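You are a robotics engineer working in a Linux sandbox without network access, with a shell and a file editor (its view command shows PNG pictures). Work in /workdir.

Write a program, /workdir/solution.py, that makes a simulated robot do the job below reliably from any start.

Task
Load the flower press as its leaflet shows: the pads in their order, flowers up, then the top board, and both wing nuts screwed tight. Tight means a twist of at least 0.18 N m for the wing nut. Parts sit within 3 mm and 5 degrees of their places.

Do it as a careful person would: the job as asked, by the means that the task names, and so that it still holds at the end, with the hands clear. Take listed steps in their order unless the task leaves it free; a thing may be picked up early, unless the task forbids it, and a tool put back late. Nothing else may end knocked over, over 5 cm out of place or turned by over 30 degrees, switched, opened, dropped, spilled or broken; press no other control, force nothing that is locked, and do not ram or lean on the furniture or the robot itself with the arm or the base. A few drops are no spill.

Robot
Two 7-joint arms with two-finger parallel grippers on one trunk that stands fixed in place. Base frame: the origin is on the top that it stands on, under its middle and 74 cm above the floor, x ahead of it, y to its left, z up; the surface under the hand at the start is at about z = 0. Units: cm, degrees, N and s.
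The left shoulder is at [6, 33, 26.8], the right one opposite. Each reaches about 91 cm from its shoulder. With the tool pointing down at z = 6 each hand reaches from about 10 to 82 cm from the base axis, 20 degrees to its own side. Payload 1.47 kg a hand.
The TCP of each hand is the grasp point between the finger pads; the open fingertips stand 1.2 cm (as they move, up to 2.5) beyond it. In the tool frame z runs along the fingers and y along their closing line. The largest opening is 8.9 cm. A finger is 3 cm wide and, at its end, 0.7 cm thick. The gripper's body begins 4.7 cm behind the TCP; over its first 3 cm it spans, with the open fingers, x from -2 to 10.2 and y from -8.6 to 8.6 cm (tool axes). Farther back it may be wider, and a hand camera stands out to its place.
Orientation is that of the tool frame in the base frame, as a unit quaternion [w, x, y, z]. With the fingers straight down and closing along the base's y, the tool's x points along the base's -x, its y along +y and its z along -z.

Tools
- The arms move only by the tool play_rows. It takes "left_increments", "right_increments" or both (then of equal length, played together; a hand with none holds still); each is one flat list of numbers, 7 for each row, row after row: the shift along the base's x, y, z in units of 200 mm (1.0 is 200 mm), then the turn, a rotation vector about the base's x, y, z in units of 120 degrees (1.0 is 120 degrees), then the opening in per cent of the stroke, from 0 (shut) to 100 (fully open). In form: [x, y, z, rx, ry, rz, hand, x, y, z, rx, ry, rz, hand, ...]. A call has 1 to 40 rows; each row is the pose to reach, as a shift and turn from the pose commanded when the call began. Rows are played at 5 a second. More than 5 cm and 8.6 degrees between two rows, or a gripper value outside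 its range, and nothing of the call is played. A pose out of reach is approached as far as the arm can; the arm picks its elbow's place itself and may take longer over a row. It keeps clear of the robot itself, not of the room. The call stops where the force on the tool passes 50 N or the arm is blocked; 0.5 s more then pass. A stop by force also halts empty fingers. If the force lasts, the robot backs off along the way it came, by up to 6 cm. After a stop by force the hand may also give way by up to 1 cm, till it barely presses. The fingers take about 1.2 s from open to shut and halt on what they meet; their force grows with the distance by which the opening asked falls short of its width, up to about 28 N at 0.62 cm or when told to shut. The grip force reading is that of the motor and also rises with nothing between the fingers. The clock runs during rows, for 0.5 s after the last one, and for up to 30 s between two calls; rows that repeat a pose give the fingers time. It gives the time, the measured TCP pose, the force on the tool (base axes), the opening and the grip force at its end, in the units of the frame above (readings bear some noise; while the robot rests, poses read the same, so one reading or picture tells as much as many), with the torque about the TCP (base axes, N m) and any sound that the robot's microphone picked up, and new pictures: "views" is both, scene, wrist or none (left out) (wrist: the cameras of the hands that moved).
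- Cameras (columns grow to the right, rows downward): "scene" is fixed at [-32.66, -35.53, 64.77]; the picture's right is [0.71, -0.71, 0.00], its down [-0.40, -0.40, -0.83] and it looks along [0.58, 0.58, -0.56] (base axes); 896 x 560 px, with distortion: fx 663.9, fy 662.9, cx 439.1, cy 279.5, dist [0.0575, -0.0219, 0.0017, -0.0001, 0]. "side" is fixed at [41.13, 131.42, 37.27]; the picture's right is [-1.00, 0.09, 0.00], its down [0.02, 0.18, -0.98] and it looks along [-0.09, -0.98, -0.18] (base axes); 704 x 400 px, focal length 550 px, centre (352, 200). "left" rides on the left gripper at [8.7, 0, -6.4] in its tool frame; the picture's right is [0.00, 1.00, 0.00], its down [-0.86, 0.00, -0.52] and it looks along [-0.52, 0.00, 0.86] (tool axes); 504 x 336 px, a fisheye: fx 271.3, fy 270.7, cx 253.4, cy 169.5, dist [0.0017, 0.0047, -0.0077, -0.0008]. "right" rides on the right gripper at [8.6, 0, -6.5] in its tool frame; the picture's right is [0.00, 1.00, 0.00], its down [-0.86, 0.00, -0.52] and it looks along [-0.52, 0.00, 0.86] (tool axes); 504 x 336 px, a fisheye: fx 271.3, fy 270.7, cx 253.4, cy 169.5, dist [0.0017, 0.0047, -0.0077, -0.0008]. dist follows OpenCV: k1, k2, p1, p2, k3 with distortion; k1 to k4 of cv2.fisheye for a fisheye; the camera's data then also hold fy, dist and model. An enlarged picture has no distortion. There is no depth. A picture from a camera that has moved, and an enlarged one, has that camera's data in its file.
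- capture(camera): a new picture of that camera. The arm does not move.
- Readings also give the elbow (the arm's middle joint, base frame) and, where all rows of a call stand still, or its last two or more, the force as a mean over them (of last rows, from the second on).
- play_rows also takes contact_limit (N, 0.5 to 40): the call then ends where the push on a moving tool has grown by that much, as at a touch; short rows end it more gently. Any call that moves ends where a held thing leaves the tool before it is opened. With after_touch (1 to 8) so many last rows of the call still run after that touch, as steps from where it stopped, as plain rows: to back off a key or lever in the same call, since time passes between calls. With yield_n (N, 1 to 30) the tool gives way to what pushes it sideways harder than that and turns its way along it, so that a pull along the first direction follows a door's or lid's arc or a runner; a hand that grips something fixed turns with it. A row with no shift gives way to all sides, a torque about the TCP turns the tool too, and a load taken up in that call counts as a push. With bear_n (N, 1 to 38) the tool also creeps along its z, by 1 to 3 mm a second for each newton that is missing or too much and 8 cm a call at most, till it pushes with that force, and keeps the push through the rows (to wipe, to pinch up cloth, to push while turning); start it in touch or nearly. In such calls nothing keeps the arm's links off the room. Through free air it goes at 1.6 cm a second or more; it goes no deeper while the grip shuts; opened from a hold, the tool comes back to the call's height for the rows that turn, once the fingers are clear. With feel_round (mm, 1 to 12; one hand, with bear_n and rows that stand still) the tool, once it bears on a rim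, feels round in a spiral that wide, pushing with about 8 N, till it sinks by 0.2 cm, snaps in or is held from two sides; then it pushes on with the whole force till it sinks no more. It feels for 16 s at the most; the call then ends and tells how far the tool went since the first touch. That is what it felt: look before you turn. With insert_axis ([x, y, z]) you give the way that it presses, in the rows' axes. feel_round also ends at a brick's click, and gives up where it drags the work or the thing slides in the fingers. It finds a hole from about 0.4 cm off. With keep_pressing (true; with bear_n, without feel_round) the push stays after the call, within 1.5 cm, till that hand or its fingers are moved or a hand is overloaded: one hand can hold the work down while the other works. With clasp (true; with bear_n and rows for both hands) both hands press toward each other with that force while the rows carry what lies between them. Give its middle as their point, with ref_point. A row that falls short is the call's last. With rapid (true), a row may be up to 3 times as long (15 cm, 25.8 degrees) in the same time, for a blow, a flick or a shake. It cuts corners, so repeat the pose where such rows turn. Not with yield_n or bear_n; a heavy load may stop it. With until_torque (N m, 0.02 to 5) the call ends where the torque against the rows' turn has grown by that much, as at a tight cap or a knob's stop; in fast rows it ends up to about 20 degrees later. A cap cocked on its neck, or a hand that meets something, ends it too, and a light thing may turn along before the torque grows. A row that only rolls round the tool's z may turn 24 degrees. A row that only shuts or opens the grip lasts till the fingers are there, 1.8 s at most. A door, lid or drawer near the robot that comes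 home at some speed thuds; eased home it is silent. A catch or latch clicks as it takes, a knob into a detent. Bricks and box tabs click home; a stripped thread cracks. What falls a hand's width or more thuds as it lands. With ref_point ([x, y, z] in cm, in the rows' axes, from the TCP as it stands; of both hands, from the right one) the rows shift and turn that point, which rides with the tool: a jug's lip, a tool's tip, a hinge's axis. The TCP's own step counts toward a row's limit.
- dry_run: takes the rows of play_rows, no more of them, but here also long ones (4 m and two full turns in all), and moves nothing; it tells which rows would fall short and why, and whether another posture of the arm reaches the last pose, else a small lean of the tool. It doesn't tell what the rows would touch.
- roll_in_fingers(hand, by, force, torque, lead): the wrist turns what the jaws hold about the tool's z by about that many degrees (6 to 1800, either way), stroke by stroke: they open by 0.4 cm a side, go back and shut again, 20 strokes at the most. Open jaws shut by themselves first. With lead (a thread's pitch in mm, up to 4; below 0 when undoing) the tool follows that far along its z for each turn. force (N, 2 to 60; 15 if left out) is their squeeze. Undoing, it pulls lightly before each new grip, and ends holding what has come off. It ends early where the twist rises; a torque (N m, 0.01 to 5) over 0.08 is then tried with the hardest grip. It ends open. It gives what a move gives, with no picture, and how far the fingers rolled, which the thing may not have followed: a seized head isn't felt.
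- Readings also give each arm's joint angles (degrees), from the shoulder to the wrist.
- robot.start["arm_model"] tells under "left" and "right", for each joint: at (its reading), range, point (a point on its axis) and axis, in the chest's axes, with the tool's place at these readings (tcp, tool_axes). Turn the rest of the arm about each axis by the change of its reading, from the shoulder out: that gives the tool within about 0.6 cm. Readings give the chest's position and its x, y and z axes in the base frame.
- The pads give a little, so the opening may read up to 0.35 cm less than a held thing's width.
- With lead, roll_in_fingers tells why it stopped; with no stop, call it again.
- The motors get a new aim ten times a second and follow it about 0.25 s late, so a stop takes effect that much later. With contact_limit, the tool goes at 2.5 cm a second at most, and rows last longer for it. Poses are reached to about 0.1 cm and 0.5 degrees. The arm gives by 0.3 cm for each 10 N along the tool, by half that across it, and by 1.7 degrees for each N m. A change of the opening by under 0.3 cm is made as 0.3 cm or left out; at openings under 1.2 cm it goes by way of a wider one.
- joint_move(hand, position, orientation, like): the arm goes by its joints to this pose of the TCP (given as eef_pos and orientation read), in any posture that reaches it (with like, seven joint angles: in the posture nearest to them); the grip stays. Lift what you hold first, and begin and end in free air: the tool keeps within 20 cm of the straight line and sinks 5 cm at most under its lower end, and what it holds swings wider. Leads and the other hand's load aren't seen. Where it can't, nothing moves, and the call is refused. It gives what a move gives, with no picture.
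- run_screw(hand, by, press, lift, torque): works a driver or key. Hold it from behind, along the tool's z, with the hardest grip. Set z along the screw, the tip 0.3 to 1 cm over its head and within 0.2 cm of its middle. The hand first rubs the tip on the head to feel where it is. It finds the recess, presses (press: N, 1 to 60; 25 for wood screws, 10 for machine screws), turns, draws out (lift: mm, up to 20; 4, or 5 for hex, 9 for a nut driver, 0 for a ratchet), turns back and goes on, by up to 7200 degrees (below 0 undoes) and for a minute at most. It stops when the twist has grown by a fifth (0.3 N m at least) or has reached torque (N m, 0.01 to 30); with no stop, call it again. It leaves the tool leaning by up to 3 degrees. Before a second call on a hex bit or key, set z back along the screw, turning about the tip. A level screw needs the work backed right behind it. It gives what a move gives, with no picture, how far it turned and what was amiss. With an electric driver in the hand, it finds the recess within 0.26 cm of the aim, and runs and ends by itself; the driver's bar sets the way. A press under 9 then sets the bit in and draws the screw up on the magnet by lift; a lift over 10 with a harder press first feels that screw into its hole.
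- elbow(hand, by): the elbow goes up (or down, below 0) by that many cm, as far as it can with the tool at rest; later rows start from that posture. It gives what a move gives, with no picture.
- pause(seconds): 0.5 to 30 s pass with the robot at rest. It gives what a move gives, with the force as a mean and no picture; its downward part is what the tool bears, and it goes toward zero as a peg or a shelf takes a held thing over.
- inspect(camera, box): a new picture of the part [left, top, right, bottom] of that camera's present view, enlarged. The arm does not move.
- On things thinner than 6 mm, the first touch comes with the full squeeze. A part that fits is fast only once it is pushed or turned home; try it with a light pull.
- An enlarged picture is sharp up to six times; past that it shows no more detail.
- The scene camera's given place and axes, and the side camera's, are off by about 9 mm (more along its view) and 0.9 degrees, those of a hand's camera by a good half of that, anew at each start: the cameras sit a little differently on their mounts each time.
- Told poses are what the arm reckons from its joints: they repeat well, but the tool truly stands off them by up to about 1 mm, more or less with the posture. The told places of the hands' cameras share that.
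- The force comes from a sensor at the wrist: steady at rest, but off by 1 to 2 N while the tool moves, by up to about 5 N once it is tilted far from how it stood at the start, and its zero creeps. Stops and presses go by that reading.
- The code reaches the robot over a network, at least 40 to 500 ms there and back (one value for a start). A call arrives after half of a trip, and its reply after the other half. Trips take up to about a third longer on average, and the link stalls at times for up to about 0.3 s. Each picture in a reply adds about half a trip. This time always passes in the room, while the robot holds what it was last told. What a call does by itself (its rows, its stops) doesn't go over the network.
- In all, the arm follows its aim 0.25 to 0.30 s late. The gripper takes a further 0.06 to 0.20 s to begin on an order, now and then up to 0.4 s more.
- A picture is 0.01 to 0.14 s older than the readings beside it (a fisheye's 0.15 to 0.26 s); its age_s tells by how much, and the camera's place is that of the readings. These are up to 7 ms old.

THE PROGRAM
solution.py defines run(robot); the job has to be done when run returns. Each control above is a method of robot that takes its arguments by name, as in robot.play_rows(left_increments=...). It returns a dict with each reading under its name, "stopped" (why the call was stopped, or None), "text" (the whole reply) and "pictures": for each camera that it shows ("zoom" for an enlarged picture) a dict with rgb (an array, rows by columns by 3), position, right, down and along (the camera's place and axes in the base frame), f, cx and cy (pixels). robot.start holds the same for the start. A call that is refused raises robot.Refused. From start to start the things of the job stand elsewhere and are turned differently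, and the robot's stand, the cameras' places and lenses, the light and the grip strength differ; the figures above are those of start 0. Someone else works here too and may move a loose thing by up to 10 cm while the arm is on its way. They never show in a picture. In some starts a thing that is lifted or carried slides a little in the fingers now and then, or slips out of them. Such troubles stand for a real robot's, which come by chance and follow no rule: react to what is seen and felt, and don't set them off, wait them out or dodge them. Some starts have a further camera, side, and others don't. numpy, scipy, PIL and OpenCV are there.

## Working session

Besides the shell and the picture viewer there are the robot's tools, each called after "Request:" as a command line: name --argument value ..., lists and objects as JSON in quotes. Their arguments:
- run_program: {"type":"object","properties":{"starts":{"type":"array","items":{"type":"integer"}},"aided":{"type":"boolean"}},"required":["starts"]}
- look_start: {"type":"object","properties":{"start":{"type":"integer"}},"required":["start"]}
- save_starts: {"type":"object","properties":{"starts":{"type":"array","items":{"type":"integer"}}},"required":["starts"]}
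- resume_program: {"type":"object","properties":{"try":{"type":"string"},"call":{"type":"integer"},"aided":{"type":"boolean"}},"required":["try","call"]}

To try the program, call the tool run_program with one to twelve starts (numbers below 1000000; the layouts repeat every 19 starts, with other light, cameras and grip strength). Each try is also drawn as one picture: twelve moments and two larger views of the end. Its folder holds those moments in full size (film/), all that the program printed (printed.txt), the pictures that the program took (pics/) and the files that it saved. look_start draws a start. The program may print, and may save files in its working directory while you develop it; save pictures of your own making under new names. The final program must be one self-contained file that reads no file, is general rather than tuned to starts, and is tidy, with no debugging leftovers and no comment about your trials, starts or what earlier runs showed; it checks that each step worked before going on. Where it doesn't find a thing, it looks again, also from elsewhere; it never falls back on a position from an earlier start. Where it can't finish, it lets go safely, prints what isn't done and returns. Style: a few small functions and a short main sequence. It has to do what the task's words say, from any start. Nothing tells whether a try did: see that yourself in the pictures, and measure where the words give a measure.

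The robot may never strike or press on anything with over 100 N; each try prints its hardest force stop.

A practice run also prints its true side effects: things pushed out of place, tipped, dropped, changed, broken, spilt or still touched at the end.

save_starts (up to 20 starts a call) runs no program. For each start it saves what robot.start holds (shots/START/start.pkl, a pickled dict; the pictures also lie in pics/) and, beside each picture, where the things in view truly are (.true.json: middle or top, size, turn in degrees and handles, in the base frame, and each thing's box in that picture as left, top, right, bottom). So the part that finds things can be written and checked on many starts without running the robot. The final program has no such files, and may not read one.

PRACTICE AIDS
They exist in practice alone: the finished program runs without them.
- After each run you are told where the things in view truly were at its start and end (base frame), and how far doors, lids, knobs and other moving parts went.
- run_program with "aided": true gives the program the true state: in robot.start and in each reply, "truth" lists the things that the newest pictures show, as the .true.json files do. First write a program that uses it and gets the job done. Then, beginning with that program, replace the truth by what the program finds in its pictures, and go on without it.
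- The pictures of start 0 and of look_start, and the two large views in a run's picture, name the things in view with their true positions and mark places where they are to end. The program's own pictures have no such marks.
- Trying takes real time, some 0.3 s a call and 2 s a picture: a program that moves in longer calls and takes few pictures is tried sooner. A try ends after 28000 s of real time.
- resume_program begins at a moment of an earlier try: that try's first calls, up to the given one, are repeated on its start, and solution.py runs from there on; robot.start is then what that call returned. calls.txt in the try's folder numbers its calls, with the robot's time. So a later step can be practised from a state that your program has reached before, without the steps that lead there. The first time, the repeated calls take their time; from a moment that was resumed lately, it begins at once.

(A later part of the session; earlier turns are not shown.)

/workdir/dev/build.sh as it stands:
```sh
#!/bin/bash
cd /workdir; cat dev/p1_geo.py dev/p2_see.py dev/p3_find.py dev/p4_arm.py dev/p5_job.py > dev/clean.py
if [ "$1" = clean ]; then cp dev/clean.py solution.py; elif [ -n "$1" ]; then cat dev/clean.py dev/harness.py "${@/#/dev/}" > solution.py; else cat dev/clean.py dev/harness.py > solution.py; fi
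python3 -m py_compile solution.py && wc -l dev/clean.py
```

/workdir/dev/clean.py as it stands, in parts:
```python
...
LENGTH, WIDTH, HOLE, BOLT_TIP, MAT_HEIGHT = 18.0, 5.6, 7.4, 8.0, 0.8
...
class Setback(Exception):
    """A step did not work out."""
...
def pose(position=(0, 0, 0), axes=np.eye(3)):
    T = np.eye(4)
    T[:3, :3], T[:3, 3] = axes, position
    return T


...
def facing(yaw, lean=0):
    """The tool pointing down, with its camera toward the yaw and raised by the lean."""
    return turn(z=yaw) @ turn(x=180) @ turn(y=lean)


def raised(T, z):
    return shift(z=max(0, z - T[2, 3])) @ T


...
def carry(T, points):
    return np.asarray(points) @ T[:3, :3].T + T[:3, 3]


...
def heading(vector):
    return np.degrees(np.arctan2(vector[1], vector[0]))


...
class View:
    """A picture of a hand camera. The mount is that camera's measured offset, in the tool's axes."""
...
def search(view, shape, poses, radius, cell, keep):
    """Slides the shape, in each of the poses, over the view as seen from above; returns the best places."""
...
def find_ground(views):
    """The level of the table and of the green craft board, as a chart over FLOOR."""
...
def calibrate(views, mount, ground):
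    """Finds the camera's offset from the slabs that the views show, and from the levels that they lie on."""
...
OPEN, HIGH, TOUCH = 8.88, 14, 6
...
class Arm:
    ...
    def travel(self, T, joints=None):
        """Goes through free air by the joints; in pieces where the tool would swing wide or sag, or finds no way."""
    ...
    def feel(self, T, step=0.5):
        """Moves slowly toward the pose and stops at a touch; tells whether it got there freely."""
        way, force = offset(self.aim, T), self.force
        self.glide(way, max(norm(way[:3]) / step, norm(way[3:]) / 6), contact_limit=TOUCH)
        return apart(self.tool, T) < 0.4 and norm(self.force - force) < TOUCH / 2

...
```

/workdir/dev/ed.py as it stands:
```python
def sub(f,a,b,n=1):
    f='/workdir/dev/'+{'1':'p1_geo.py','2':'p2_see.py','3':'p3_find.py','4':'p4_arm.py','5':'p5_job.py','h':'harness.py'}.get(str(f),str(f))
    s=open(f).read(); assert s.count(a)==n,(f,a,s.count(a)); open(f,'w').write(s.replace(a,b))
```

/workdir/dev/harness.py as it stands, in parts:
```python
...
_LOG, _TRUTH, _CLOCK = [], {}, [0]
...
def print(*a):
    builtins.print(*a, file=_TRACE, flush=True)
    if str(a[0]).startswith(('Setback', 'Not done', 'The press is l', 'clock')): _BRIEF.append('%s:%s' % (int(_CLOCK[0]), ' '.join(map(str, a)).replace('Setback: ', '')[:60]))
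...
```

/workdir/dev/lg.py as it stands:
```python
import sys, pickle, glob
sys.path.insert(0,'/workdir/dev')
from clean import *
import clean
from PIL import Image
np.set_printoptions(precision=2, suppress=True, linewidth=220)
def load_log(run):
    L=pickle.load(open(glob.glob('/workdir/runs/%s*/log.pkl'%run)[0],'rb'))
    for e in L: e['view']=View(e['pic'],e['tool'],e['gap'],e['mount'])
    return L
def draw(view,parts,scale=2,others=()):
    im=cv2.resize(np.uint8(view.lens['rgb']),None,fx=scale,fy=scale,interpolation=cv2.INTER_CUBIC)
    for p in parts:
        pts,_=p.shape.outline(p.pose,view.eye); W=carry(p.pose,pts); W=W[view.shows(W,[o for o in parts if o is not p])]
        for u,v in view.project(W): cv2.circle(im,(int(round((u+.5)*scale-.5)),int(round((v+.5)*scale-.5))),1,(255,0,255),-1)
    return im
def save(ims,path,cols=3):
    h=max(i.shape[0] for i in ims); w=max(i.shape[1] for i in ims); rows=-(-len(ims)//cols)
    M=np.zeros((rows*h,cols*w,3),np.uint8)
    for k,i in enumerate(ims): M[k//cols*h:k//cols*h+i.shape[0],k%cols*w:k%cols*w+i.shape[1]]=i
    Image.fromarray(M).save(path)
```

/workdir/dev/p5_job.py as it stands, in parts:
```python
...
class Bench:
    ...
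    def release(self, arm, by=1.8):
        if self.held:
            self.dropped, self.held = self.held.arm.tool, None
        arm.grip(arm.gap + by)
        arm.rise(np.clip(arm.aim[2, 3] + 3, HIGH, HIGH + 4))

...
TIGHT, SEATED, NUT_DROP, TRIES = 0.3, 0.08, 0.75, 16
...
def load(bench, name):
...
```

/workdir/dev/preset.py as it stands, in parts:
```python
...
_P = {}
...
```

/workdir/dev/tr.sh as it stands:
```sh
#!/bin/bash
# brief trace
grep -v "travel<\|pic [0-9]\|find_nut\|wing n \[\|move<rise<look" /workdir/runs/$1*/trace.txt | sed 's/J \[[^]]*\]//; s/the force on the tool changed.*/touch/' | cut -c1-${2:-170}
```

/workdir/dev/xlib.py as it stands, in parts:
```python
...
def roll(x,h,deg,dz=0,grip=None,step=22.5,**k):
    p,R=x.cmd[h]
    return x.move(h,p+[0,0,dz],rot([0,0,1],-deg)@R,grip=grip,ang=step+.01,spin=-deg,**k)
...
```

```bash
cd /workdir/dev; ./tr.sh 056 190 | head -150
```

```text
dict(start=114,layers=6,press=(30,-20,0,-67),mount=[0,0,0,0,0,0],skip=7,steps=1)
564.3 appraise_press [1.9s] 6 0.66 press [ 28.15 -23.91   4.  ] y-66 t0 F err [ 0.45 -0.61  0.  ] y-0.2 t0
589.0 survey [14.3s] mount [0. 0. 0. 0. 0. 0.] layers 6
      press [ 28.15 -23.91   4.  ] y-66 t0 F err [ 0.45 -0.61  0.  ] y-0.2 t0
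589.0 plan [0.0s] wing nut none
589.0 plan [0.6s] wing nut left grasp [ 0.    0.    3.92 -0.    0.    0.  ] w0.4 goal [29.9  4.   0.8] y90 t0
   . 592.5 l move<rise<approach<take [ 22.3  -23.65  14.  ] yaw -70 lean 0 F [ 0.2  0.3 -0.1] Mz -0.03 gap 3.00   
   . 593.9 l grip<approach<take<pick [ 22.29 -23.65  13.99] yaw -70 lean 0 F [ 0.3  0.3 -0.1] Mz -0.02 gap 3.28   
   . 600.5 l feel<approach<take<pick [ 25.35 -16.86  13.86] yaw 88 lean 1 F [0.4 0.3 0.2] Mz -0.01 gap 3.28   
   . 602.4 l feel<take<pick<relocate [ 25.31 -16.83  10.85] yaw 88 lean 1 F [0.4 0.2 0.1] Mz -0.01 gap 3.28   
   . 604.0 l grip<close_on<take<pick [ 25.26 -16.79  10.85] yaw 88 lean 1 F [-1.2  1.   0.5] Mz -0.03 gap 0.36   
   . 604.9 l move<rise<pick<relocate [ 25.24 -16.7   13.21] yaw 88 lean 1 F [ 0.2  0.8 -3.6] Mz -0.02 gap 0.41   
   . 605.9 l move<relocate<set_aside<start_nut [ 30.07 -16.76  13.21] yaw 88 lean 1 F [ 0.2  0.5 -3.1] Mz -0.01 gap 0.41   
   . 609.4 l feel<put<relocate<set_aside [29.88  4.01 11.66] yaw 90 lean 0 F [-0.2  0.5 -1.6] Mz -0.03 gap 0.36  row 6 (left hand): touch
   . 610.6 l grip<release<put<relocate [29.88  4.   11.68] yaw 90 lean 0 F [0.4 0.1 0.1] Mz -0.01 gap 2.20   
   . 611.7 l move<rise<release<put [29.89  4.04 14.66] yaw 90 lean 0 F [ 0.4  0.4 -0.3] Mz -0.02 gap 2.20   
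611.7 start_nut [1.4s] ==> False {'end': 1}
626.8 appraise_press [0.8s] 6 0.60 press [34.59 -1.8   4.36] y-55 t6 err [ 0.49 -0.2  -0.34] y0.3 t1
645.4 survey [11.4s] mount [0. 0. 0. 0. 0. 0.] layers 6
      press [34.59 -1.8   4.36] y-55 t6 err [ 0.49 -0.2  -0.34] y0.3 t1
645.4 plan [0.0s] wing nut none
645.4 plan [0.1s] wing nut left grasp [ -0.     1.66   1.55 -69.28 -69.28 -69.28] w3.7 goal [ 23.9  -13.     0.35] y90 t24
   . 648.2 l move<rise<approach<take [ 21.32 -23.42  14.05] yaw 251 lean 0 F [0.4 0.1 0. ] Mz -0.03 gap 2.20   
   . 649.5 l grip<approach<take<pick [ 21.32 -23.41  14.03] yaw 251 lean 0 F [0.7 0.2 0. ] Mz -0.03 gap 5.08   
   . 658.2 l feel<approach<take<pick [ 22.29 -21.78   5.55] yaw 17 lean 0 F [0.3 0.  0.2] Mz -0.02 gap 5.08   
   . 660.1 l feel<take<pick<relocate [ 22.28 -21.78   2.47] yaw 17 lean 0 F [0.4 0.1 0.4] Mz -0.02 gap 5.08   
   . 661.5 l grip<close_on<take<pick [ 22.27 -21.79   2.6 ] yaw 16 lean 0 F [0.4 0.3 0.4] Mz -0.03 gap 3.77   
   . 663.2 l move<rise<pick<relocate [ 22.3  -21.68  14.66] yaw 16 lean 0 F [ 0.4  0.5 -0.6] Mz -0.02 gap 3.77   
   . 664.8 l move<relocate<set_aside<start_nut [ 30.   -21.74  14.65] yaw 16 lean 0 F [ 0.4  0.2 -0.3] Mz -0.02 gap 3.77   
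   . 673.4 l feel<put<relocate<set_aside [ 23.07 -13.03   2.47] yaw -0 lean 66 F [ 0.7  1.4 -1.2] Mz -0.28 gap 2.67  row 27 (left hand): touch
   . 674.6 l grip<release<put<relocate [ 23.06 -12.93   2.48] yaw -0 lean 66 F [ 0.8  1.2 -1.2] Mz -0.25 gap 4.48   
   . 677.0 l move<rise<release<put [ 23.   -12.99  13.98] yaw -0 lean 66 F [ 1.   1.3 -1.1] Mz -0.27 gap 4.48   
677.0 start_nut [0.9s] ==> False {'end': 1}
702.6 appraise_press [1.1s] 6 0.67 press [34.62 -1.65  4.28] y-55 t8 err [ 0.52 -0.05 -0.42] y0.4 t1
722.1 survey [12.2s] mount [0. 0. 0. 0. 0. 0.] layers 6
      press [34.62 -1.65  4.28] y-55 t8 err [ 0.52 -0.05 -0.42] y0.4 t1
722.1 plan [0.0s] wing nut left grasp [ 0.    0.    2.71 -0.    0.    0.  ] w1.8 goal [38.57 -7.98  7.4 ] y90 t0
   . 723.6 l move<rise<approach<take [ 21.4  -13.05  14.04] yaw 184 lean 0 F [ 0.4  0.  -0.2] Mz -0.01 gap 4.48   
   . 724.8 l grip<approach<take<pick [ 21.4  -13.04  14.02] yaw 184 lean 0 F [0.2 0.  0. ] Mz -0.02 gap 3.21   
   . 731.5 l feel<approach<take<pick [ 23.2  -12.35   5.76] yaw 167 lean 3 F [0.6 0.1 0.1] Mz -0.02 gap 3.21   
   . 733.6 l feel<take<pick<start_nut [ 23.25 -12.38   2.7 ] yaw 167 lean 2 F [0.3 0.  0.1] Mz -0.02 gap 3.21   
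   . 735.0 l grip<close_on<take<pick [ 23.26 -12.37   2.7 ] yaw 167 lean 2 F [0.2 0.1 0.3] Mz -0.02 gap 1.81   
   . 736.8 l move<rise<pick<start_nut [ 23.22 -12.36  14.42] yaw 167 lean 2 F [ 0.3  0.  -0.4] Mz -0.02 gap 1.81   
743.9 locate [0.1s] wing nut 0.89 in tool [-0.14 -0.58  0.12  0.64 -2.18 -0.27]
743.9 locate [0.0s] bolt 0.69 in tool [-0.58 -0.35 -2.03  0.08 -0.08  0.76]
   . 745.0 l move<lower_onto<thread_nut [38.32 -8.07 11.3 ] yaw 90 lean 2 F [0.3 0.2 0.1] Mz -0.02 gap 1.81   
   . 747.7 l feel<lower_onto<thread_nut [38.28 -8.21 10.3 ] yaw 90 lean 3 F [0.2 0.1 1.6] Mz -0.02 gap 1.81  row 9 (left hand): touch
747.7 thread_nut [0.2s] True bolt-seat [ 0.37 -0.51]
   . 748.9 l grip<release<start_nut [38.29 -8.09 10.23] yaw 90 lean 2 F [0.4 0.  0. ] Mz -0.03 gap 3.60   
   . 749.9 l move<rise<release<start_nut [38.3  -8.06 13.92] yaw 90 lean 2 F [ 0.2  0.2 -0.1] Mz -0.03 gap 3.60   
   . 751.2 l grip<grip_nut<start_nut [38.33 -8.02 13.94] yaw 90 lean 2 F [0.4 0.  0.1] Mz -0.02 gap 4.80   
   . 761.2 l feel<grip_nut<start_nut [38.85 -8.06  9.83] yaw -89 lean 0 F [0.5 0.2 0.4] Mz -0.02 gap 4.80   
   . 762.9 l grip<close_on<grip_nut<start_nut [38.8  -8.06  9.8 ] yaw -89 lean 0 F [-1.6 -0.2  0.4] Mz 0.03 gap 1.81   
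   . 764.3 l grip<stroke<start_nut [38.81 -8.05  9.8 ] yaw -89 lean 0 F [0.6 0.3 0.1] Mz -0.01 gap 4.76   
   . 766.5 l stroke<start_nut [38.85 -8.02  9.83] yaw 92 lean 0 F [0.3 0.2 0. ] Mz -0.03 gap 4.76   
   . 768.2 l grip<stroke<start_nut [38.82 -8.04  9.83] yaw 92 lean 0 F [-0.5  0.   0.1] Mz -0.02 gap 1.81   
   . 771.5 l stroke<start_nut [38.86 -8.02  9.7 ] yaw 270 lean 0 F [0.4 0.6 1.2] Mz 0.01 gap 1.81   
   . 772.9 l grip<stroke<start_nut [38.84 -8.02  9.6 ] yaw 270 lean 0 F [0.3 0.2 0. ] Mz -0.02 gap 4.76   
   . 775.2 l stroke<start_nut [38.89 -8.01  9.82] yaw 90 lean 0 F [0.5 0.2 0.4] Mz -0.02 gap 4.76   
   . 776.8 l grip<stroke<start_nut [38.85 -8.02  9.8 ] yaw 90 lean 0 F [0.4 0.3 0.1] Mz -0.02 gap 1.81   
   . 779.8 l stroke<start_nut [38.8  -8.14  9.73] yaw 270 lean 0 F [ 0.2 -1.4  2.2] Mz -0.03 gap 1.76   
   . 781.3 l grip<stroke<start_nut [38.9  -8.03  9.62] yaw 270 lean 0 F [0.6 0.1 0. ] Mz -0.02 gap 4.84   
   . 783.5 l stroke<start_nut [38.86 -8.06  9.8 ] yaw 90 lean 0 F [ 0.3 -0.2  0.3] Mz -0.02 gap 4.84   
   . 785.2 l grip<stroke<start_nut [38.86 -8.07  9.78] yaw 90 lean 0 F [0.  0.2 0. ] Mz -0.04 gap 1.76   
   . 787.4 l stroke<start_nut [38.87 -8.09  9.73] yaw 270 lean 0 F [ 1.2 -2.5  1.4] Mz 0.00 gap 1.76   
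   . 788.9 l grip<stroke<start_nut [38.85 -8.06  9.68] yaw -90 lean 0 F [ 0.4  0.  -0.1] Mz -0.03 gap 4.84   
   . 791.1 l stroke<start_nut [38.85 -8.07  9.79] yaw 90 lean 0 F [0.1 0.  0.1] Mz -0.02 gap 4.84   
   . 792.5 l grip<stroke<start_nut [38.83 -8.03  9.77] yaw 90 lean 0 F [-0.2  1.2  0.1] Mz -0.02 gap 1.76   
   . 795.6 l stroke<start_nut [38.91 -8.12  9.72] yaw 270 lean 0 F [ 1.2 -2.2  1.9] Mz -0.04 gap 1.72   
   . 797.0 l grip<stroke<start_nut [38.88 -8.05  9.65] yaw 270 lean 0 F [ 0.4  0.1 -0.2] Mz -0.02 gap 4.84   
   . 799.3 l stroke<start_nut [38.87 -8.04  9.73] yaw 90 lean 0 F [ 0.2 -0.1  0.1] Mz -0.01 gap 4.84   
   . 800.9 l grip<stroke<start_nut [38.85 -8.03  9.77] yaw 90 lean 0 F [0.2 0.  0.1] Mz -0.02 gap 1.72   
   . 803.9 l stroke<start_nut [38.82 -8.08  9.71] yaw -90 lean 0 F [ 0.8 -1.9  1.9] Mz -0.04 gap 1.76   
   . 805.4 l grip<stroke<start_nut [38.79 -8.02  9.64] yaw -90 lean 0 F [0.3 0.1 0. ] Mz -0.02 gap 4.84   
   . 807.7 l stroke<start_nut [38.92 -8.02  9.79] yaw 90 lean 0 F [ 0.9 -0.1 -0.1] Mz -0.02 gap 4.84   
   . 809.4 l grip<stroke<start_nut [38.87 -8.04  9.79] yaw 90 lean 0 F [-0.3 -0.1  0. ] Mz -0.05 gap 1.76   
   . 812.0 l stroke<start_nut [38.8  -8.13  9.73] yaw 270 lean 0 F [-0.1 -1.9  2.3] Mz 0.01 gap 1.76   
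   . 813.4 l grip<stroke<start_nut [38.84 -8.01  9.62] yaw 270 lean 0 F [0.2 0.1 0.1] Mz -0.02 gap 4.84   
   . 815.8 l stroke<start_nut [38.82 -8.    9.83] yaw 90 lean 0 F [0.2 0.  0. ] Mz -0.03 gap 4.84   
   . 817.5 l grip<stroke<start_nut [38.83 -8.01  9.83] yaw 90 lean 0 F [ 0.6 -0.1  0.1] Mz -0.05 gap 1.76   
   . 820.5 l stroke<start_nut [38.82 -8.18  9.77] yaw 270 lean 0 F [ 1.4 -2.9  1.2] Mz 0.00 gap 1.76   
   . 822.0 l grip<stroke<start_nut [38.88 -8.02  9.62] yaw -90 lean 0 F [ 0.3  0.1 -0.1] Mz -0.03 gap 4.84   
   . 824.2 l stroke<start_nut [38.84 -8.06  9.81] yaw 90 lean 0 F [ 0.2 -0.3  0.3] Mz -0.02 gap 4.84   
   . 825.6 l grip<stroke<start_nut [38.87 -8.04  9.79] yaw 90 lean 0 F [0.5 0.1 0.1] Mz -0.04 gap 1.76   
   . 828.6 l stroke<start_nut [38.87 -8.07  9.76] yaw 270 lean 0 F [ 1.6 -2.1  1.8] Mz -0.05 gap 1.76   
   . 829.5 l move<start_nut [38.79 -7.95 10.07] yaw -90 lean 0 F [-0.1  0.9 -3. ] Mz -0.04 gap 1.76   
   . 830.3 l move<start_nut [38.93 -8.15  9.8 ] yaw -90 lean 0 F [ 1.8 -2.   0.2] Mz 0.00 gap 1.76   
   . 831.8 l grip<release<start_nut [38.8  -8.06  9.69] yaw -90 lean 0 F [0.5 0.  0.2] Mz -0.02 gap 4.76   
   . 832.8 l move<rise<release<start_nut [38.83 -7.95 14.05] yaw -90 lean 0 F [0.5 0.6 0. ] Mz -0.03 gap 4.76   
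835.0 appraise_press [0.1s] 6 0.85 press [34.1  -2.49  4.8 ] y-52 t0 F err [-0.2  -0.19  0.1 ] y0.4 t2
835.0 start_nut [1.4s] ==> True {'end': 1}
Not done: clock cap
clock 835.0 cpu 42
```

View /workdir/runs/056_start114/film.png

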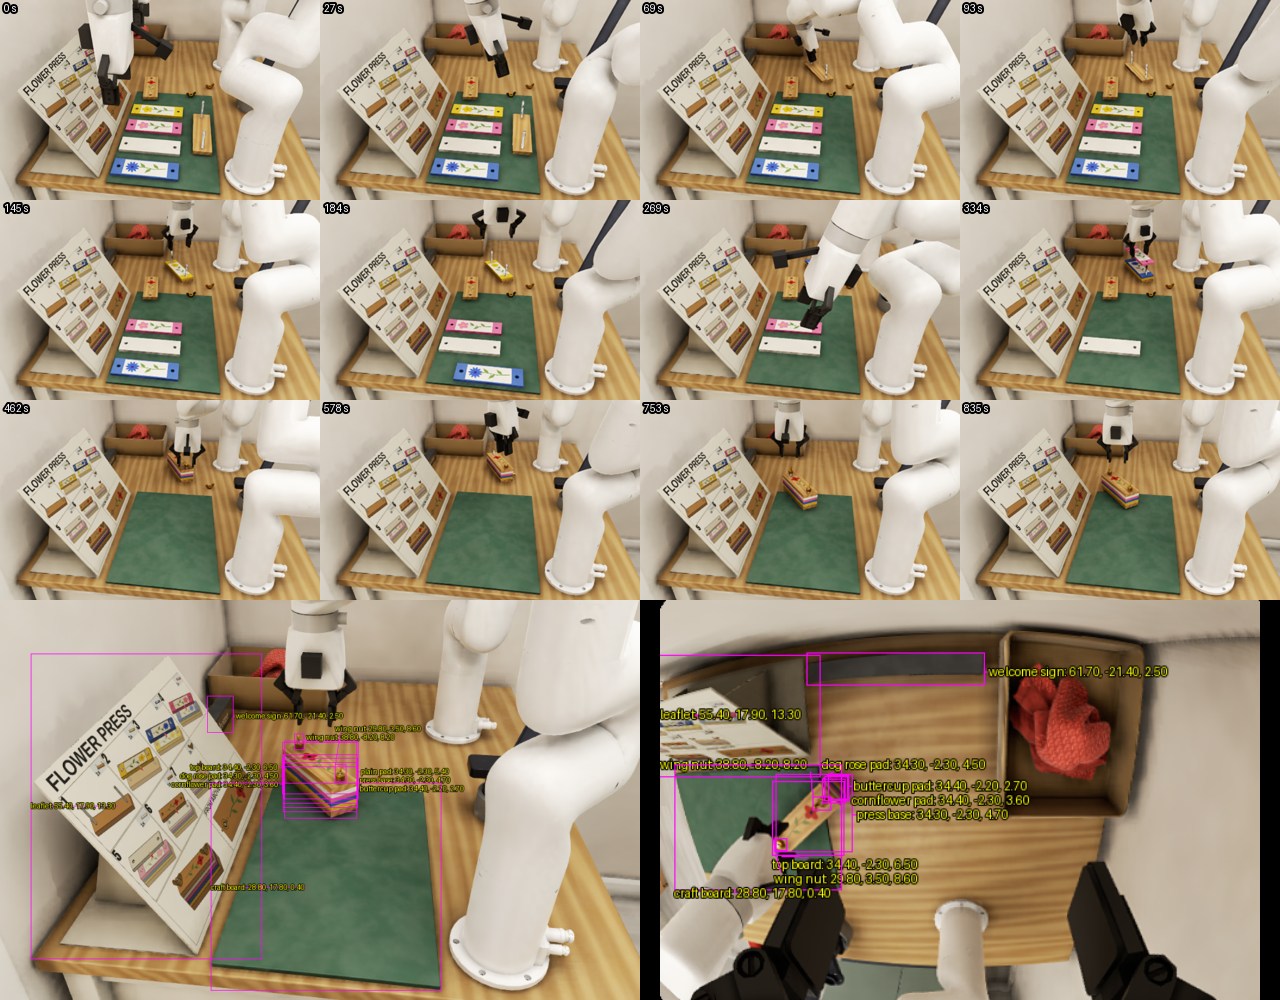

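```bash
cd /workdir/dev; grep -n "find_nut\|wing n \[\|survey" ../runs/056_start114/trace.txt | grep -v "^[0-9]*:   \." | cut -c1-200 | head -40; cat > t87.py <<'EOF'
# how mounted nuts were measured against the press in past harness runs
import glob,re,numpy as np
from collections import defaultdict
rows=[]
for f in sorted(glob.glob('/workdir/runs/*/trace.txt')):
    for l in open(f):
        m=re.search(r'find_nut \[.*?\] \[(.*?)\] -> wing n \[(.*?)\] y(-?\d+) t(\d+) err \[(.*?)\] y(.*?) t(\d+)',l)
        if m:
            spot=np.array(m[1].split(),float); c=np.array(m[2].split(),float); e=np.array(m[5].split(),float)
            if spot[2]>7.5: rows.append((f.split('/')[3],spot,c,e,int(m[4]),int(m[7])))
print(len(rows))
import numpy as np
np.set_printoptions(precision=2,suppress=True,linewidth=200)
E=np.array([r[3] for r in rows]); print(np.percentile(abs(E),[50,90,97,100],axis=0))
D=np.array([r[2]-r[1] for r in rows]); print(np.percentile(np.linalg.norm(D[:,:2],axis=1),[50,90,97,100]),np.percentile(D[:,2],[0,3,50,97,100]))
for r in rows:
    if np.linalg.norm((r[2]-r[1])[:2])>0.5 or abs(r[3][2])>0.7 or r[4]>12: print(*r)
EOF
python3 t87.py
```

```text
22:580.5 find_nut [0.3s] [ 25.17 -17.13   8.  ] -> wing n [ 24.28 -16.59   8.16] y88 t0 err [-0.42  0.01  0.46] y0.4 t0
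25:584.3 find_nut [1.3s] [ 31.13 -30.68   8.  ] -> None
28:589.0 find_nut [1.3s] [ 21.6 -21.8   1.3] -> wing n [ 21.39 -21.54   0.88] y108 t90 err [-0.31 -0.14 -0.02] y0.8 t90
29:589.0 survey [14.3s] mount [0. 0. 0. 0. 0. 0.] layers 6
31:      wing n [ 24.28 -16.59   8.16] y88 t0 err [-0.42  0.01  0.46] y0.4 t0
32:      wing n [ 21.39 -21.54   0.88] y108 t90 err [-0.31 -0.14 -0.02] y0.8 t90
39:598.8 look_again [0.2s] wing n [ 25.22 -16.74   8.02] y88 t1 err [ 0.52 -0.14  0.32] y0.1 t0
61:637.9 find_nut [0.3s] [30.02  3.98  8.42] -> wing n [29.59  4.54  9.11] y90 t2 err [-0.31  0.14  0.61] y0.4 t1
64:640.9 find_nut [1.2s] [38.57 -8.1   8.27] -> None
67:645.4 find_nut [1.2s] [ 22.  -21.6   1.3] -> wing n [ 21.45 -21.26   0.88] y109 t90 err [-0.25  0.14 -0.02] y1.6 t90
68:645.4 survey [11.4s] mount [0. 0. 0. 0. 0. 0.] layers 6
70:      wing n [29.59  4.54  9.11] y90 t2 err [-0.31  0.14  0.61] y0.4 t1
71:      wing n [ 21.45 -21.26   0.88] y109 t90 err [-0.25  0.14 -0.02] y1.6 t90
78:653.9 look_again [0.2s] wing n [ 21.89 -21.94   0.88] y106 t90 err [ 0.19 -0.54 -0.02] y-0.7 t90
105:715.3 find_nut [0.3s] [29.93  4.02  8.34] -> wing n [29.74  4.68  9.17] y91 t2 err [-0.16  0.28  0.67] y0.6 t1
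108:718.3 find_nut [1.2s] [38.5  -8.04  8.14] -> None
111:722.1 find_nut [0.4s] [ 23.4 -13.    1.3] -> wing n [ 23.26 -12.47   1.12] y167 t1 err [0.16 0.33 0.02] y0.9 t0
112:722.1 survey [12.2s] mount [0. 0. 0. 0. 0. 0.] layers 6
114:      wing n [29.74  4.68  9.17] y91 t2 err [-0.16  0.28  0.67] y0.6 t1
115:      wing n [ 23.26 -12.47   1.12] y167 t1 err [0.16 0.33 0.02] y0.9 t0
121:727.1 look_again [0.2s] wing n [ 23.33 -12.5    1.14] y167 t3 err [0.23 0.3  0.04] y0.8 t0
138:753.5 find_nut [0.3s] [38.5  -8.04  8.14] -> wing n [38.84 -8.04  9.26] y91 t1 err [ 0.54 -0.04  0.56] y0.4 t1
644
[[ 0.09  0.09  0.17]
 [ 0.24  0.23  0.38]
 [12.65  5.71  0.6 ]
 [23.53 19.25  8.16]]
[0.15 0.3  0.73 1.91] [-1.23 -0.54 -0.11  0.46  1.12]
011_start19 [ 32.1  -30.13   9.21] [ 32.44 -30.85   8.31] [ 17.84 -19.25   7.21] 78 0
011_start19 [ 31.74 -30.38   8.  ] [ 32.28 -30.71   7.45] [ 17.58 -18.91   6.35] 80 0
011_start19 [ 30.42 -30.74   8.  ] [ 29.26 -30.76   7.64] [  4.46 -13.86  -0.06] 120 0
011_start19 [ 28.1  -30.93   8.  ] [ 28.72 -31.57   7.97] [  3.42 -15.17   0.47] 75 0
011_start19 [ 28.12 -30.21   9.6 ] [ 27.88 -30.61   9.13] [  2.08 -14.61   1.63] 100 0
011_start19 [ 27.57 -31.06   7.91] [ 28.02 -30.84   7.99] [-0.08  0.06  0.29] 1 0
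011_start19 [ 27.57 -31.06   7.91] [ 28.18 -31.04   7.74] [ 0.08 -0.14  0.04] 1 0
011_start21 [ 39.47 -23.1    8.  ] [ 39.27 -22.79   7.47] [ 18.77 -10.29   6.37] 116 0
011_start21 [ 39.47 -23.06   8.  ] [ 39.23 -22.08   7.34] [ 22.83 -13.18   6.24] 117 0
011_start21 [ 39.44 -23.16   8.  ] [ 39.77 -23.66   7.16] [15.07  0.74 -0.54] 100 0
011_start21 [ 39.49 -23.08   8.  ] [ 39.37 -23.48   7.39] [14.67  1.02 -0.11] 116 0
011_start21 [ 39.37 -23.     8.  ] [ 38.99 -22.96   7.85] [14.39  1.54  0.35] 118 0
011_start21 [ 39.37 -22.98   8.  ] [ 38.63 -23.31   8.65] [14.03  1.29  1.15] 117 0
011_start21 [ 39.37 -22.77   8.  ] [ 39.39 -24.2    7.45] [14.79  0.3  -0.05] 118 0
011_start23 [ 22.46 -12.43   8.  ] [ 22.11 -13.67   8.22] [ -3.19 -13.77   7.12] 89 0
011_start23 [36.81 -8.85  8.  ] [37.21 -9.38  7.19] [11.91 -9.48  6.09] 103 0
011_start26 [ 40.84 -27.6    8.  ] [ 40.73 -27.04   7.57] [ 23.53 -15.64   6.47] 118 0
011_start26 [ 28.23 -19.94   8.87] [ 27.32 -18.71   8.51] [10.12 -7.31  7.41] 119 0
011_start26 [ 41.09 -27.17   9.25] [ 40.18 -26.55   9.26] [ 22.78 -15.25   8.16] 116 0
011_start26 [ 40.93 -27.52   9.04] [ 40.39 -26.48   8.85] [ 22.89 -15.38   7.75] 117 0
011_start26 [ 41.22 -27.38   8.03] [ 40.6  -26.54   8.42] [ 23.1  -15.44   7.32] 117 0
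011_start26 [ 41.14 -27.67   8.  ] [ 41.09 -27.2    7.44] [12.79 -7.2  -0.26] 117 0
011_start26 [ 41.16 -27.56   8.  ] [ 41.14 -26.63   7.98] [12.84 -6.63  0.28] 116 0
011_start26 [ 41.13 -27.83   8.  ] [ 41.45 -26.52   7.51] [13.15 -6.52 -0.19] 118 0
011_start26 [ 41.2  -27.47   8.  ] [ 41.48 -26.6    7.5 ] [13.18 -6.6  -0.2 ] 115 0
011_start26 [ 41.14 -27.59   8.  ] [ 40.62 -28.59   6.77] [12.32 -8.59 -0.93] 119 0
011_start34 [ 37.8 -13.8   8. ] [ 38.64 -13.28   8.35] [ 12.84 -19.18   7.25] 122 0
011_start34 [ 37.91 -13.84   8.  ] [ 39.11 -13.98   8.69] [15.81  3.72  0.99] 78 0
011_start34 [ 37.93 -13.83   8.  ] [ 39.46 -14.97   8.36] [16.16  2.73  0.66] 78 0
012_start30 [ 26.82 -26.9    8.  ] [ 27.23 -27.42   7.73] [-0.17  0.18  0.03] 2 0
012_start30 [ 26.86 -26.86   8.  ] [ 27.21 -27.42   7.79] [-0.19  0.18  0.09] 2 0
012_start30 [ 26.76 -26.85   8.  ] [ 27.18 -27.41   7.73] [-0.22  0.19  0.03] 1 0
012_start30 [ 26.79 -26.9    8.  ] [ 27.22 -27.41   7.71] [-0.18  0.19  0.01] 2 0
019_start60 [ 24.56 -24.74   8.  ] [ 24.83 -25.26   8.46] [0.13 0.04 0.26] 1 0
051_start104 [ 26.37 -20.74   8.  ] [ 26.91 -21.07   8.11] [ 0.31 -0.07  0.41] 2 0
051_start104 [ 40.54 -16.46   8.  ] [ 41.1  -16.91   8.19] [ 0.3  -0.11  0.49] 1 0
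052_start104 [24.54  6.35  8.8 ] [24.76  5.86  8.92] [-0.04 -0.24  0.62] 0 0
052_start104 [39.34  6.43  8.8 ] [39.68  5.78  8.99] [ 0.08 -0.22  0.49] 0 0
052_start104 [39.34  6.43  8.8 ] [39.32  5.84  8.8 ] [-0.28 -0.16  0.3 ] 2 0
056_start114 [ 25.17 -17.13   8.  ] [ 24.28 -16.59   8.16] [-0.42  0.01  0.46] 0 0
056_start114 [30.02  3.98  8.42] [29.59  4.54  9.11] [-0.31  0.14  0.61] 2 1
056_start114 [29.93  4.02  8.34] [29.74  4.68  9.17] [-0.16  0.28  0.67] 2 1
```

```bash
cd /workdir/dev; python3 - <<'EOF'
from ed import sub
sub(5,"norm([abs(x) - HOLE, y]) < 0.8 and","norm([abs(x) - HOLE, y]) < 1 and")
sub('h',"if _CLOCK[0] > 1700:","if _CLOCK[0] > _CAP[0]:")
sub('h',"_LOG, _TRUTH, _CLOCK = [], {}, [0]","_LOG, _TRUTH, _CLOCK, _CAP = [], {}, [0], [2500]")
EOF
./build.sh; cat > mountof.py <<'EOF'
import sys,json,glob,pickle
from lg import *
run,start=sys.argv[1],int(sys.argv[2])
st=pickle.load(open('/workdir/shots/%d/start.pkl'%start,'rb')); mount=np.zeros(6)
told=View(st['pictures']['left'],pose(st['left_eef_pos'],Rotation.from_quat(np.roll(st['left_orientation'],-1)).as_matrix()),8,mount).told
views=[]
for f in sorted(glob.glob('/workdir/runs/%s/pics/*_left.png'%run))[1:6]:
    p=json.load(open(f[:-3]+'json')); p['rgb']=np.array(Image.open(f))[...,:3]
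    cam=pose(p['position'],Rotation.from_matrix(np.array([p[k] for k in('right','down','along')]).T).as_matrix())
    views.append(View(p,cam@inv(told),8.88,mount)); print(f,(cam@inv(told))[:3,3])
print(calibrate(views,mount,find_ground(views)),np.round(mount,3).tolist())
EOF
python3 mountof.py 054_start114 114; python3 mountof.py 054_start117 117
cat > dropnut.py <<'EOF'

# ======== drop the held nut near the press, several times over (development only)
_old_thread, _N, TRIES, _CAP[0] = thread_nut, [0], 60, 6000
def thread_nut(bench, nut, grasp, seat):
    _N[0] += 1
    if _N[0] > len(_P['cases']): return _old_thread(bench, nut, grasp, seat)
    x, y, z, yaw, lean = _P['cases'][_N[0] - 1]
    arm = bench.left
    T = pose(carry(bench.press.pose, [x, y, z])) @ facing(yaw + heading(bench.press.pose[:, 0]), lean)
    arm.travel(raised(T, HIGH)); arm.feel(T); bench.release(arm)
    raise Setback('DROP %d' % _N[0])
EOF
sed -n 225,300p ../runs/054_start114/calls.txt | awk '{print $1,$2,$4}' | tr '\n' ';'
```

```text
1371 dev/clean.py
/workdir/runs/054_start114/pics/006_left.png [26.12 43.84 25.98]
/workdir/runs/054_start114/pics/011_left.png [24.14 17.83 25.98]
/workdir/runs/054_start114/pics/016_left.png [ 24.13 -12.17  26.01]
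/workdir/runs/054_start114/pics/019_left.png [27.98 -0.18 25.98]
/workdir/runs/054_start114/pics/023_left.png [26.95 19.98 26.  ]
0.8137160813870669 [0.038, -0.439, 0.292, -0.48, -0.383, 0.418]
/workdir/runs/054_start117/pics/006_left.png [26.19 43.82 26.02]
/workdir/runs/054_start117/pics/011_left.png [24.17 17.77 26.01]
/workdir/runs/054_start117/pics/016_left.png [ 24.2  -12.25  26.07]
/workdir/runs/054_start117/pics/019_left.png [27.97 -0.23 26.02]
/workdir/runs/054_start117/pics/023_left.png [26.91 19.99 26.04]
0.8405465066295685 [-0.715, 0.264, 0.426, -0.16, -0.553, -0.222]
225 370.7 play_rows;226 371.8 joint_move;227 372.9 pause;228 373.0 capture;229 374.7 play_rows;230 377.0 joint_move;231 378.1 pause;232 378.2 capture;233 382.5 play_rows;234 384.3 play_rows;235 385.8 play_rows;236 387.2 play_rows;237 389.4 joint_move;238 390.4 pause;239 390.6 capture;240 392.2 play_rows;241 393.1 play_rows;242 396.0 play_rows;243 397.2 play_rows;244 398.5 play_rows;245 399.5 joint_move;246 400.7 pause;247 400.8 capture;248 402.6 play_rows;249 405.1 joint_move;250 406.2 pause;251 406.3 inspect;252 410.1 play_rows;253 412.1 play_rows;254 413.5 play_rows;255 415.8 play_rows;256 418.1 joint_move;257 419.1 pause;258 419.2 inspect;259 420.3 play_rows;260 422.1 play_rows;261 422.9 play_rows;262 425.8 play_rows;263 427.0 play_rows;264 428.0 play_rows;265 429.3 play_rows;266 430.2 joint_move;267 431.3 pause;268 431.4 inspect;269 436.2 joint_move;270 438.4 play_rows;271 440.1 play_rows;272 441.5 play_rows;273 443.8 play_rows;274 446.2 play_rows;275 448.6 play_rows;276 450.4 play_rows;277 452.7 play_rows;278 455.1 play_rows;279 457.8 play_rows;280 459.6 play_rows;281 461.9 play_rows;282 463.5 play_rows;283 466.3 play_rows;284 467.7 play_rows;285 469.9 play_rows;286 471.6 play_rows;287 474.2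 play_rows;288 475.6 play_rows;289 477.9 play_rows;290 479.3 play_rows;291 482.8 play_rows;292 484.2 play_rows;293 486.4 play_rows;294 488.1 play_rows;295 491.2 play_rows;296 492.6 play_rows;297 494.9 play_rows;298 496.5 play_rows;299 499.6 play_rows;300 501.0 play_rows;
```

```bash
cd /workdir/dev; echo "dict(start=114,layers=6,press=(27.7,-23.3,0,-66),mount=[0.038, -0.439, 0.292, -0.48, -0.383, 0.418],skip=7,steps=1,cases=[(1,4.2,7,0,40),(-2,-4.0,7,0,-40),(6,3.0,13,90,0),(0,-3.2,13,90,0),(7.4,1.2,13,90,0)])" > preset.txt; ./build.sh preset.py dropnut.py
```

```text
1371 dev/clean.py
```

Request:
resume_program --try "054_start114" --call 322 --aided true

```text
start 114: the program ran to its end; ended at 2515 s after 1146 calls; force stops 0; side effects: none; picture: runs/057_start114/film.png
truly, at the start (base frame, cm): press base middle [18.3, 18.9, 4.8], turned -90.0 degrees; buttercup pad middle [33.7, 8.4, 1.3], turned 0.0 degrees; cornflower pad middle [33.7, 35.4, 1.3], turned 0.0 degrees; dog rose pad middle [33.7, 17.4, 1.3], turned 0.0 degrees; plain pad middle [33.7, 26.4, 1.3], turned 0.0 degrees; top board middle [38.3, -7.7, 1.2], turned -84.0 degrees; wing nut middle [14.6, -11.6, 1.1], turned -155.0 degrees; wing nut middle [22.1, -3.1, 1.9], turned 19.0 degrees; leaflet middle [55.4, 17.9, 13.3], turned -90.0 degrees; craft board middle [28.8, 17.8, 0.4], turned -90.0 degrees
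truly, at the end (base frame, cm): press base middle [33.9, -16.2, 4.0], turned -68.0 degrees; buttercup pad middle [33.8, -16.3, 2.1], turned -68.0 degrees; cornflower pad middle [33.9, -16.2, 2.9], turned -68.0 degrees; dog rose pad middle [33.9, -16.2, 3.8], turned -68.0 degrees; plain pad middle [33.9, -16.2, 4.7], turned -68.0 degrees; top board middle [33.9, -16.1, 5.8], turned -68.0 degrees; wing nut middle [36.7, -23.1, 7.9], turned 0.0 degrees; wing nut middle [31.1, -9.4, 7.7], turned 85.0 degrees; welcome sign middle [61.7, -21.4, 2.5], turned -90.0 degrees; craft board middle [28.8, 17.8, 0.4], turned -90.0 degrees; leaflet middle [55.4, 17.9, 13.3], turned -90.0 degrees; ironing basket middle [51.7, -51.1, 4.5], turned 0.0 degrees
757:stopped in row 23 (left hand): the held thing left the tool; | 835:DROP 1 | 963:the wing nut is not where it was | 1101:a pose is out of reach | 1181:DROP 3 | ... | 2283:stopped in row 22 (left hand): the held thing left the tool; | 2514:Not done: clock cap | 2514:clock 2514.5 cpu 356
```

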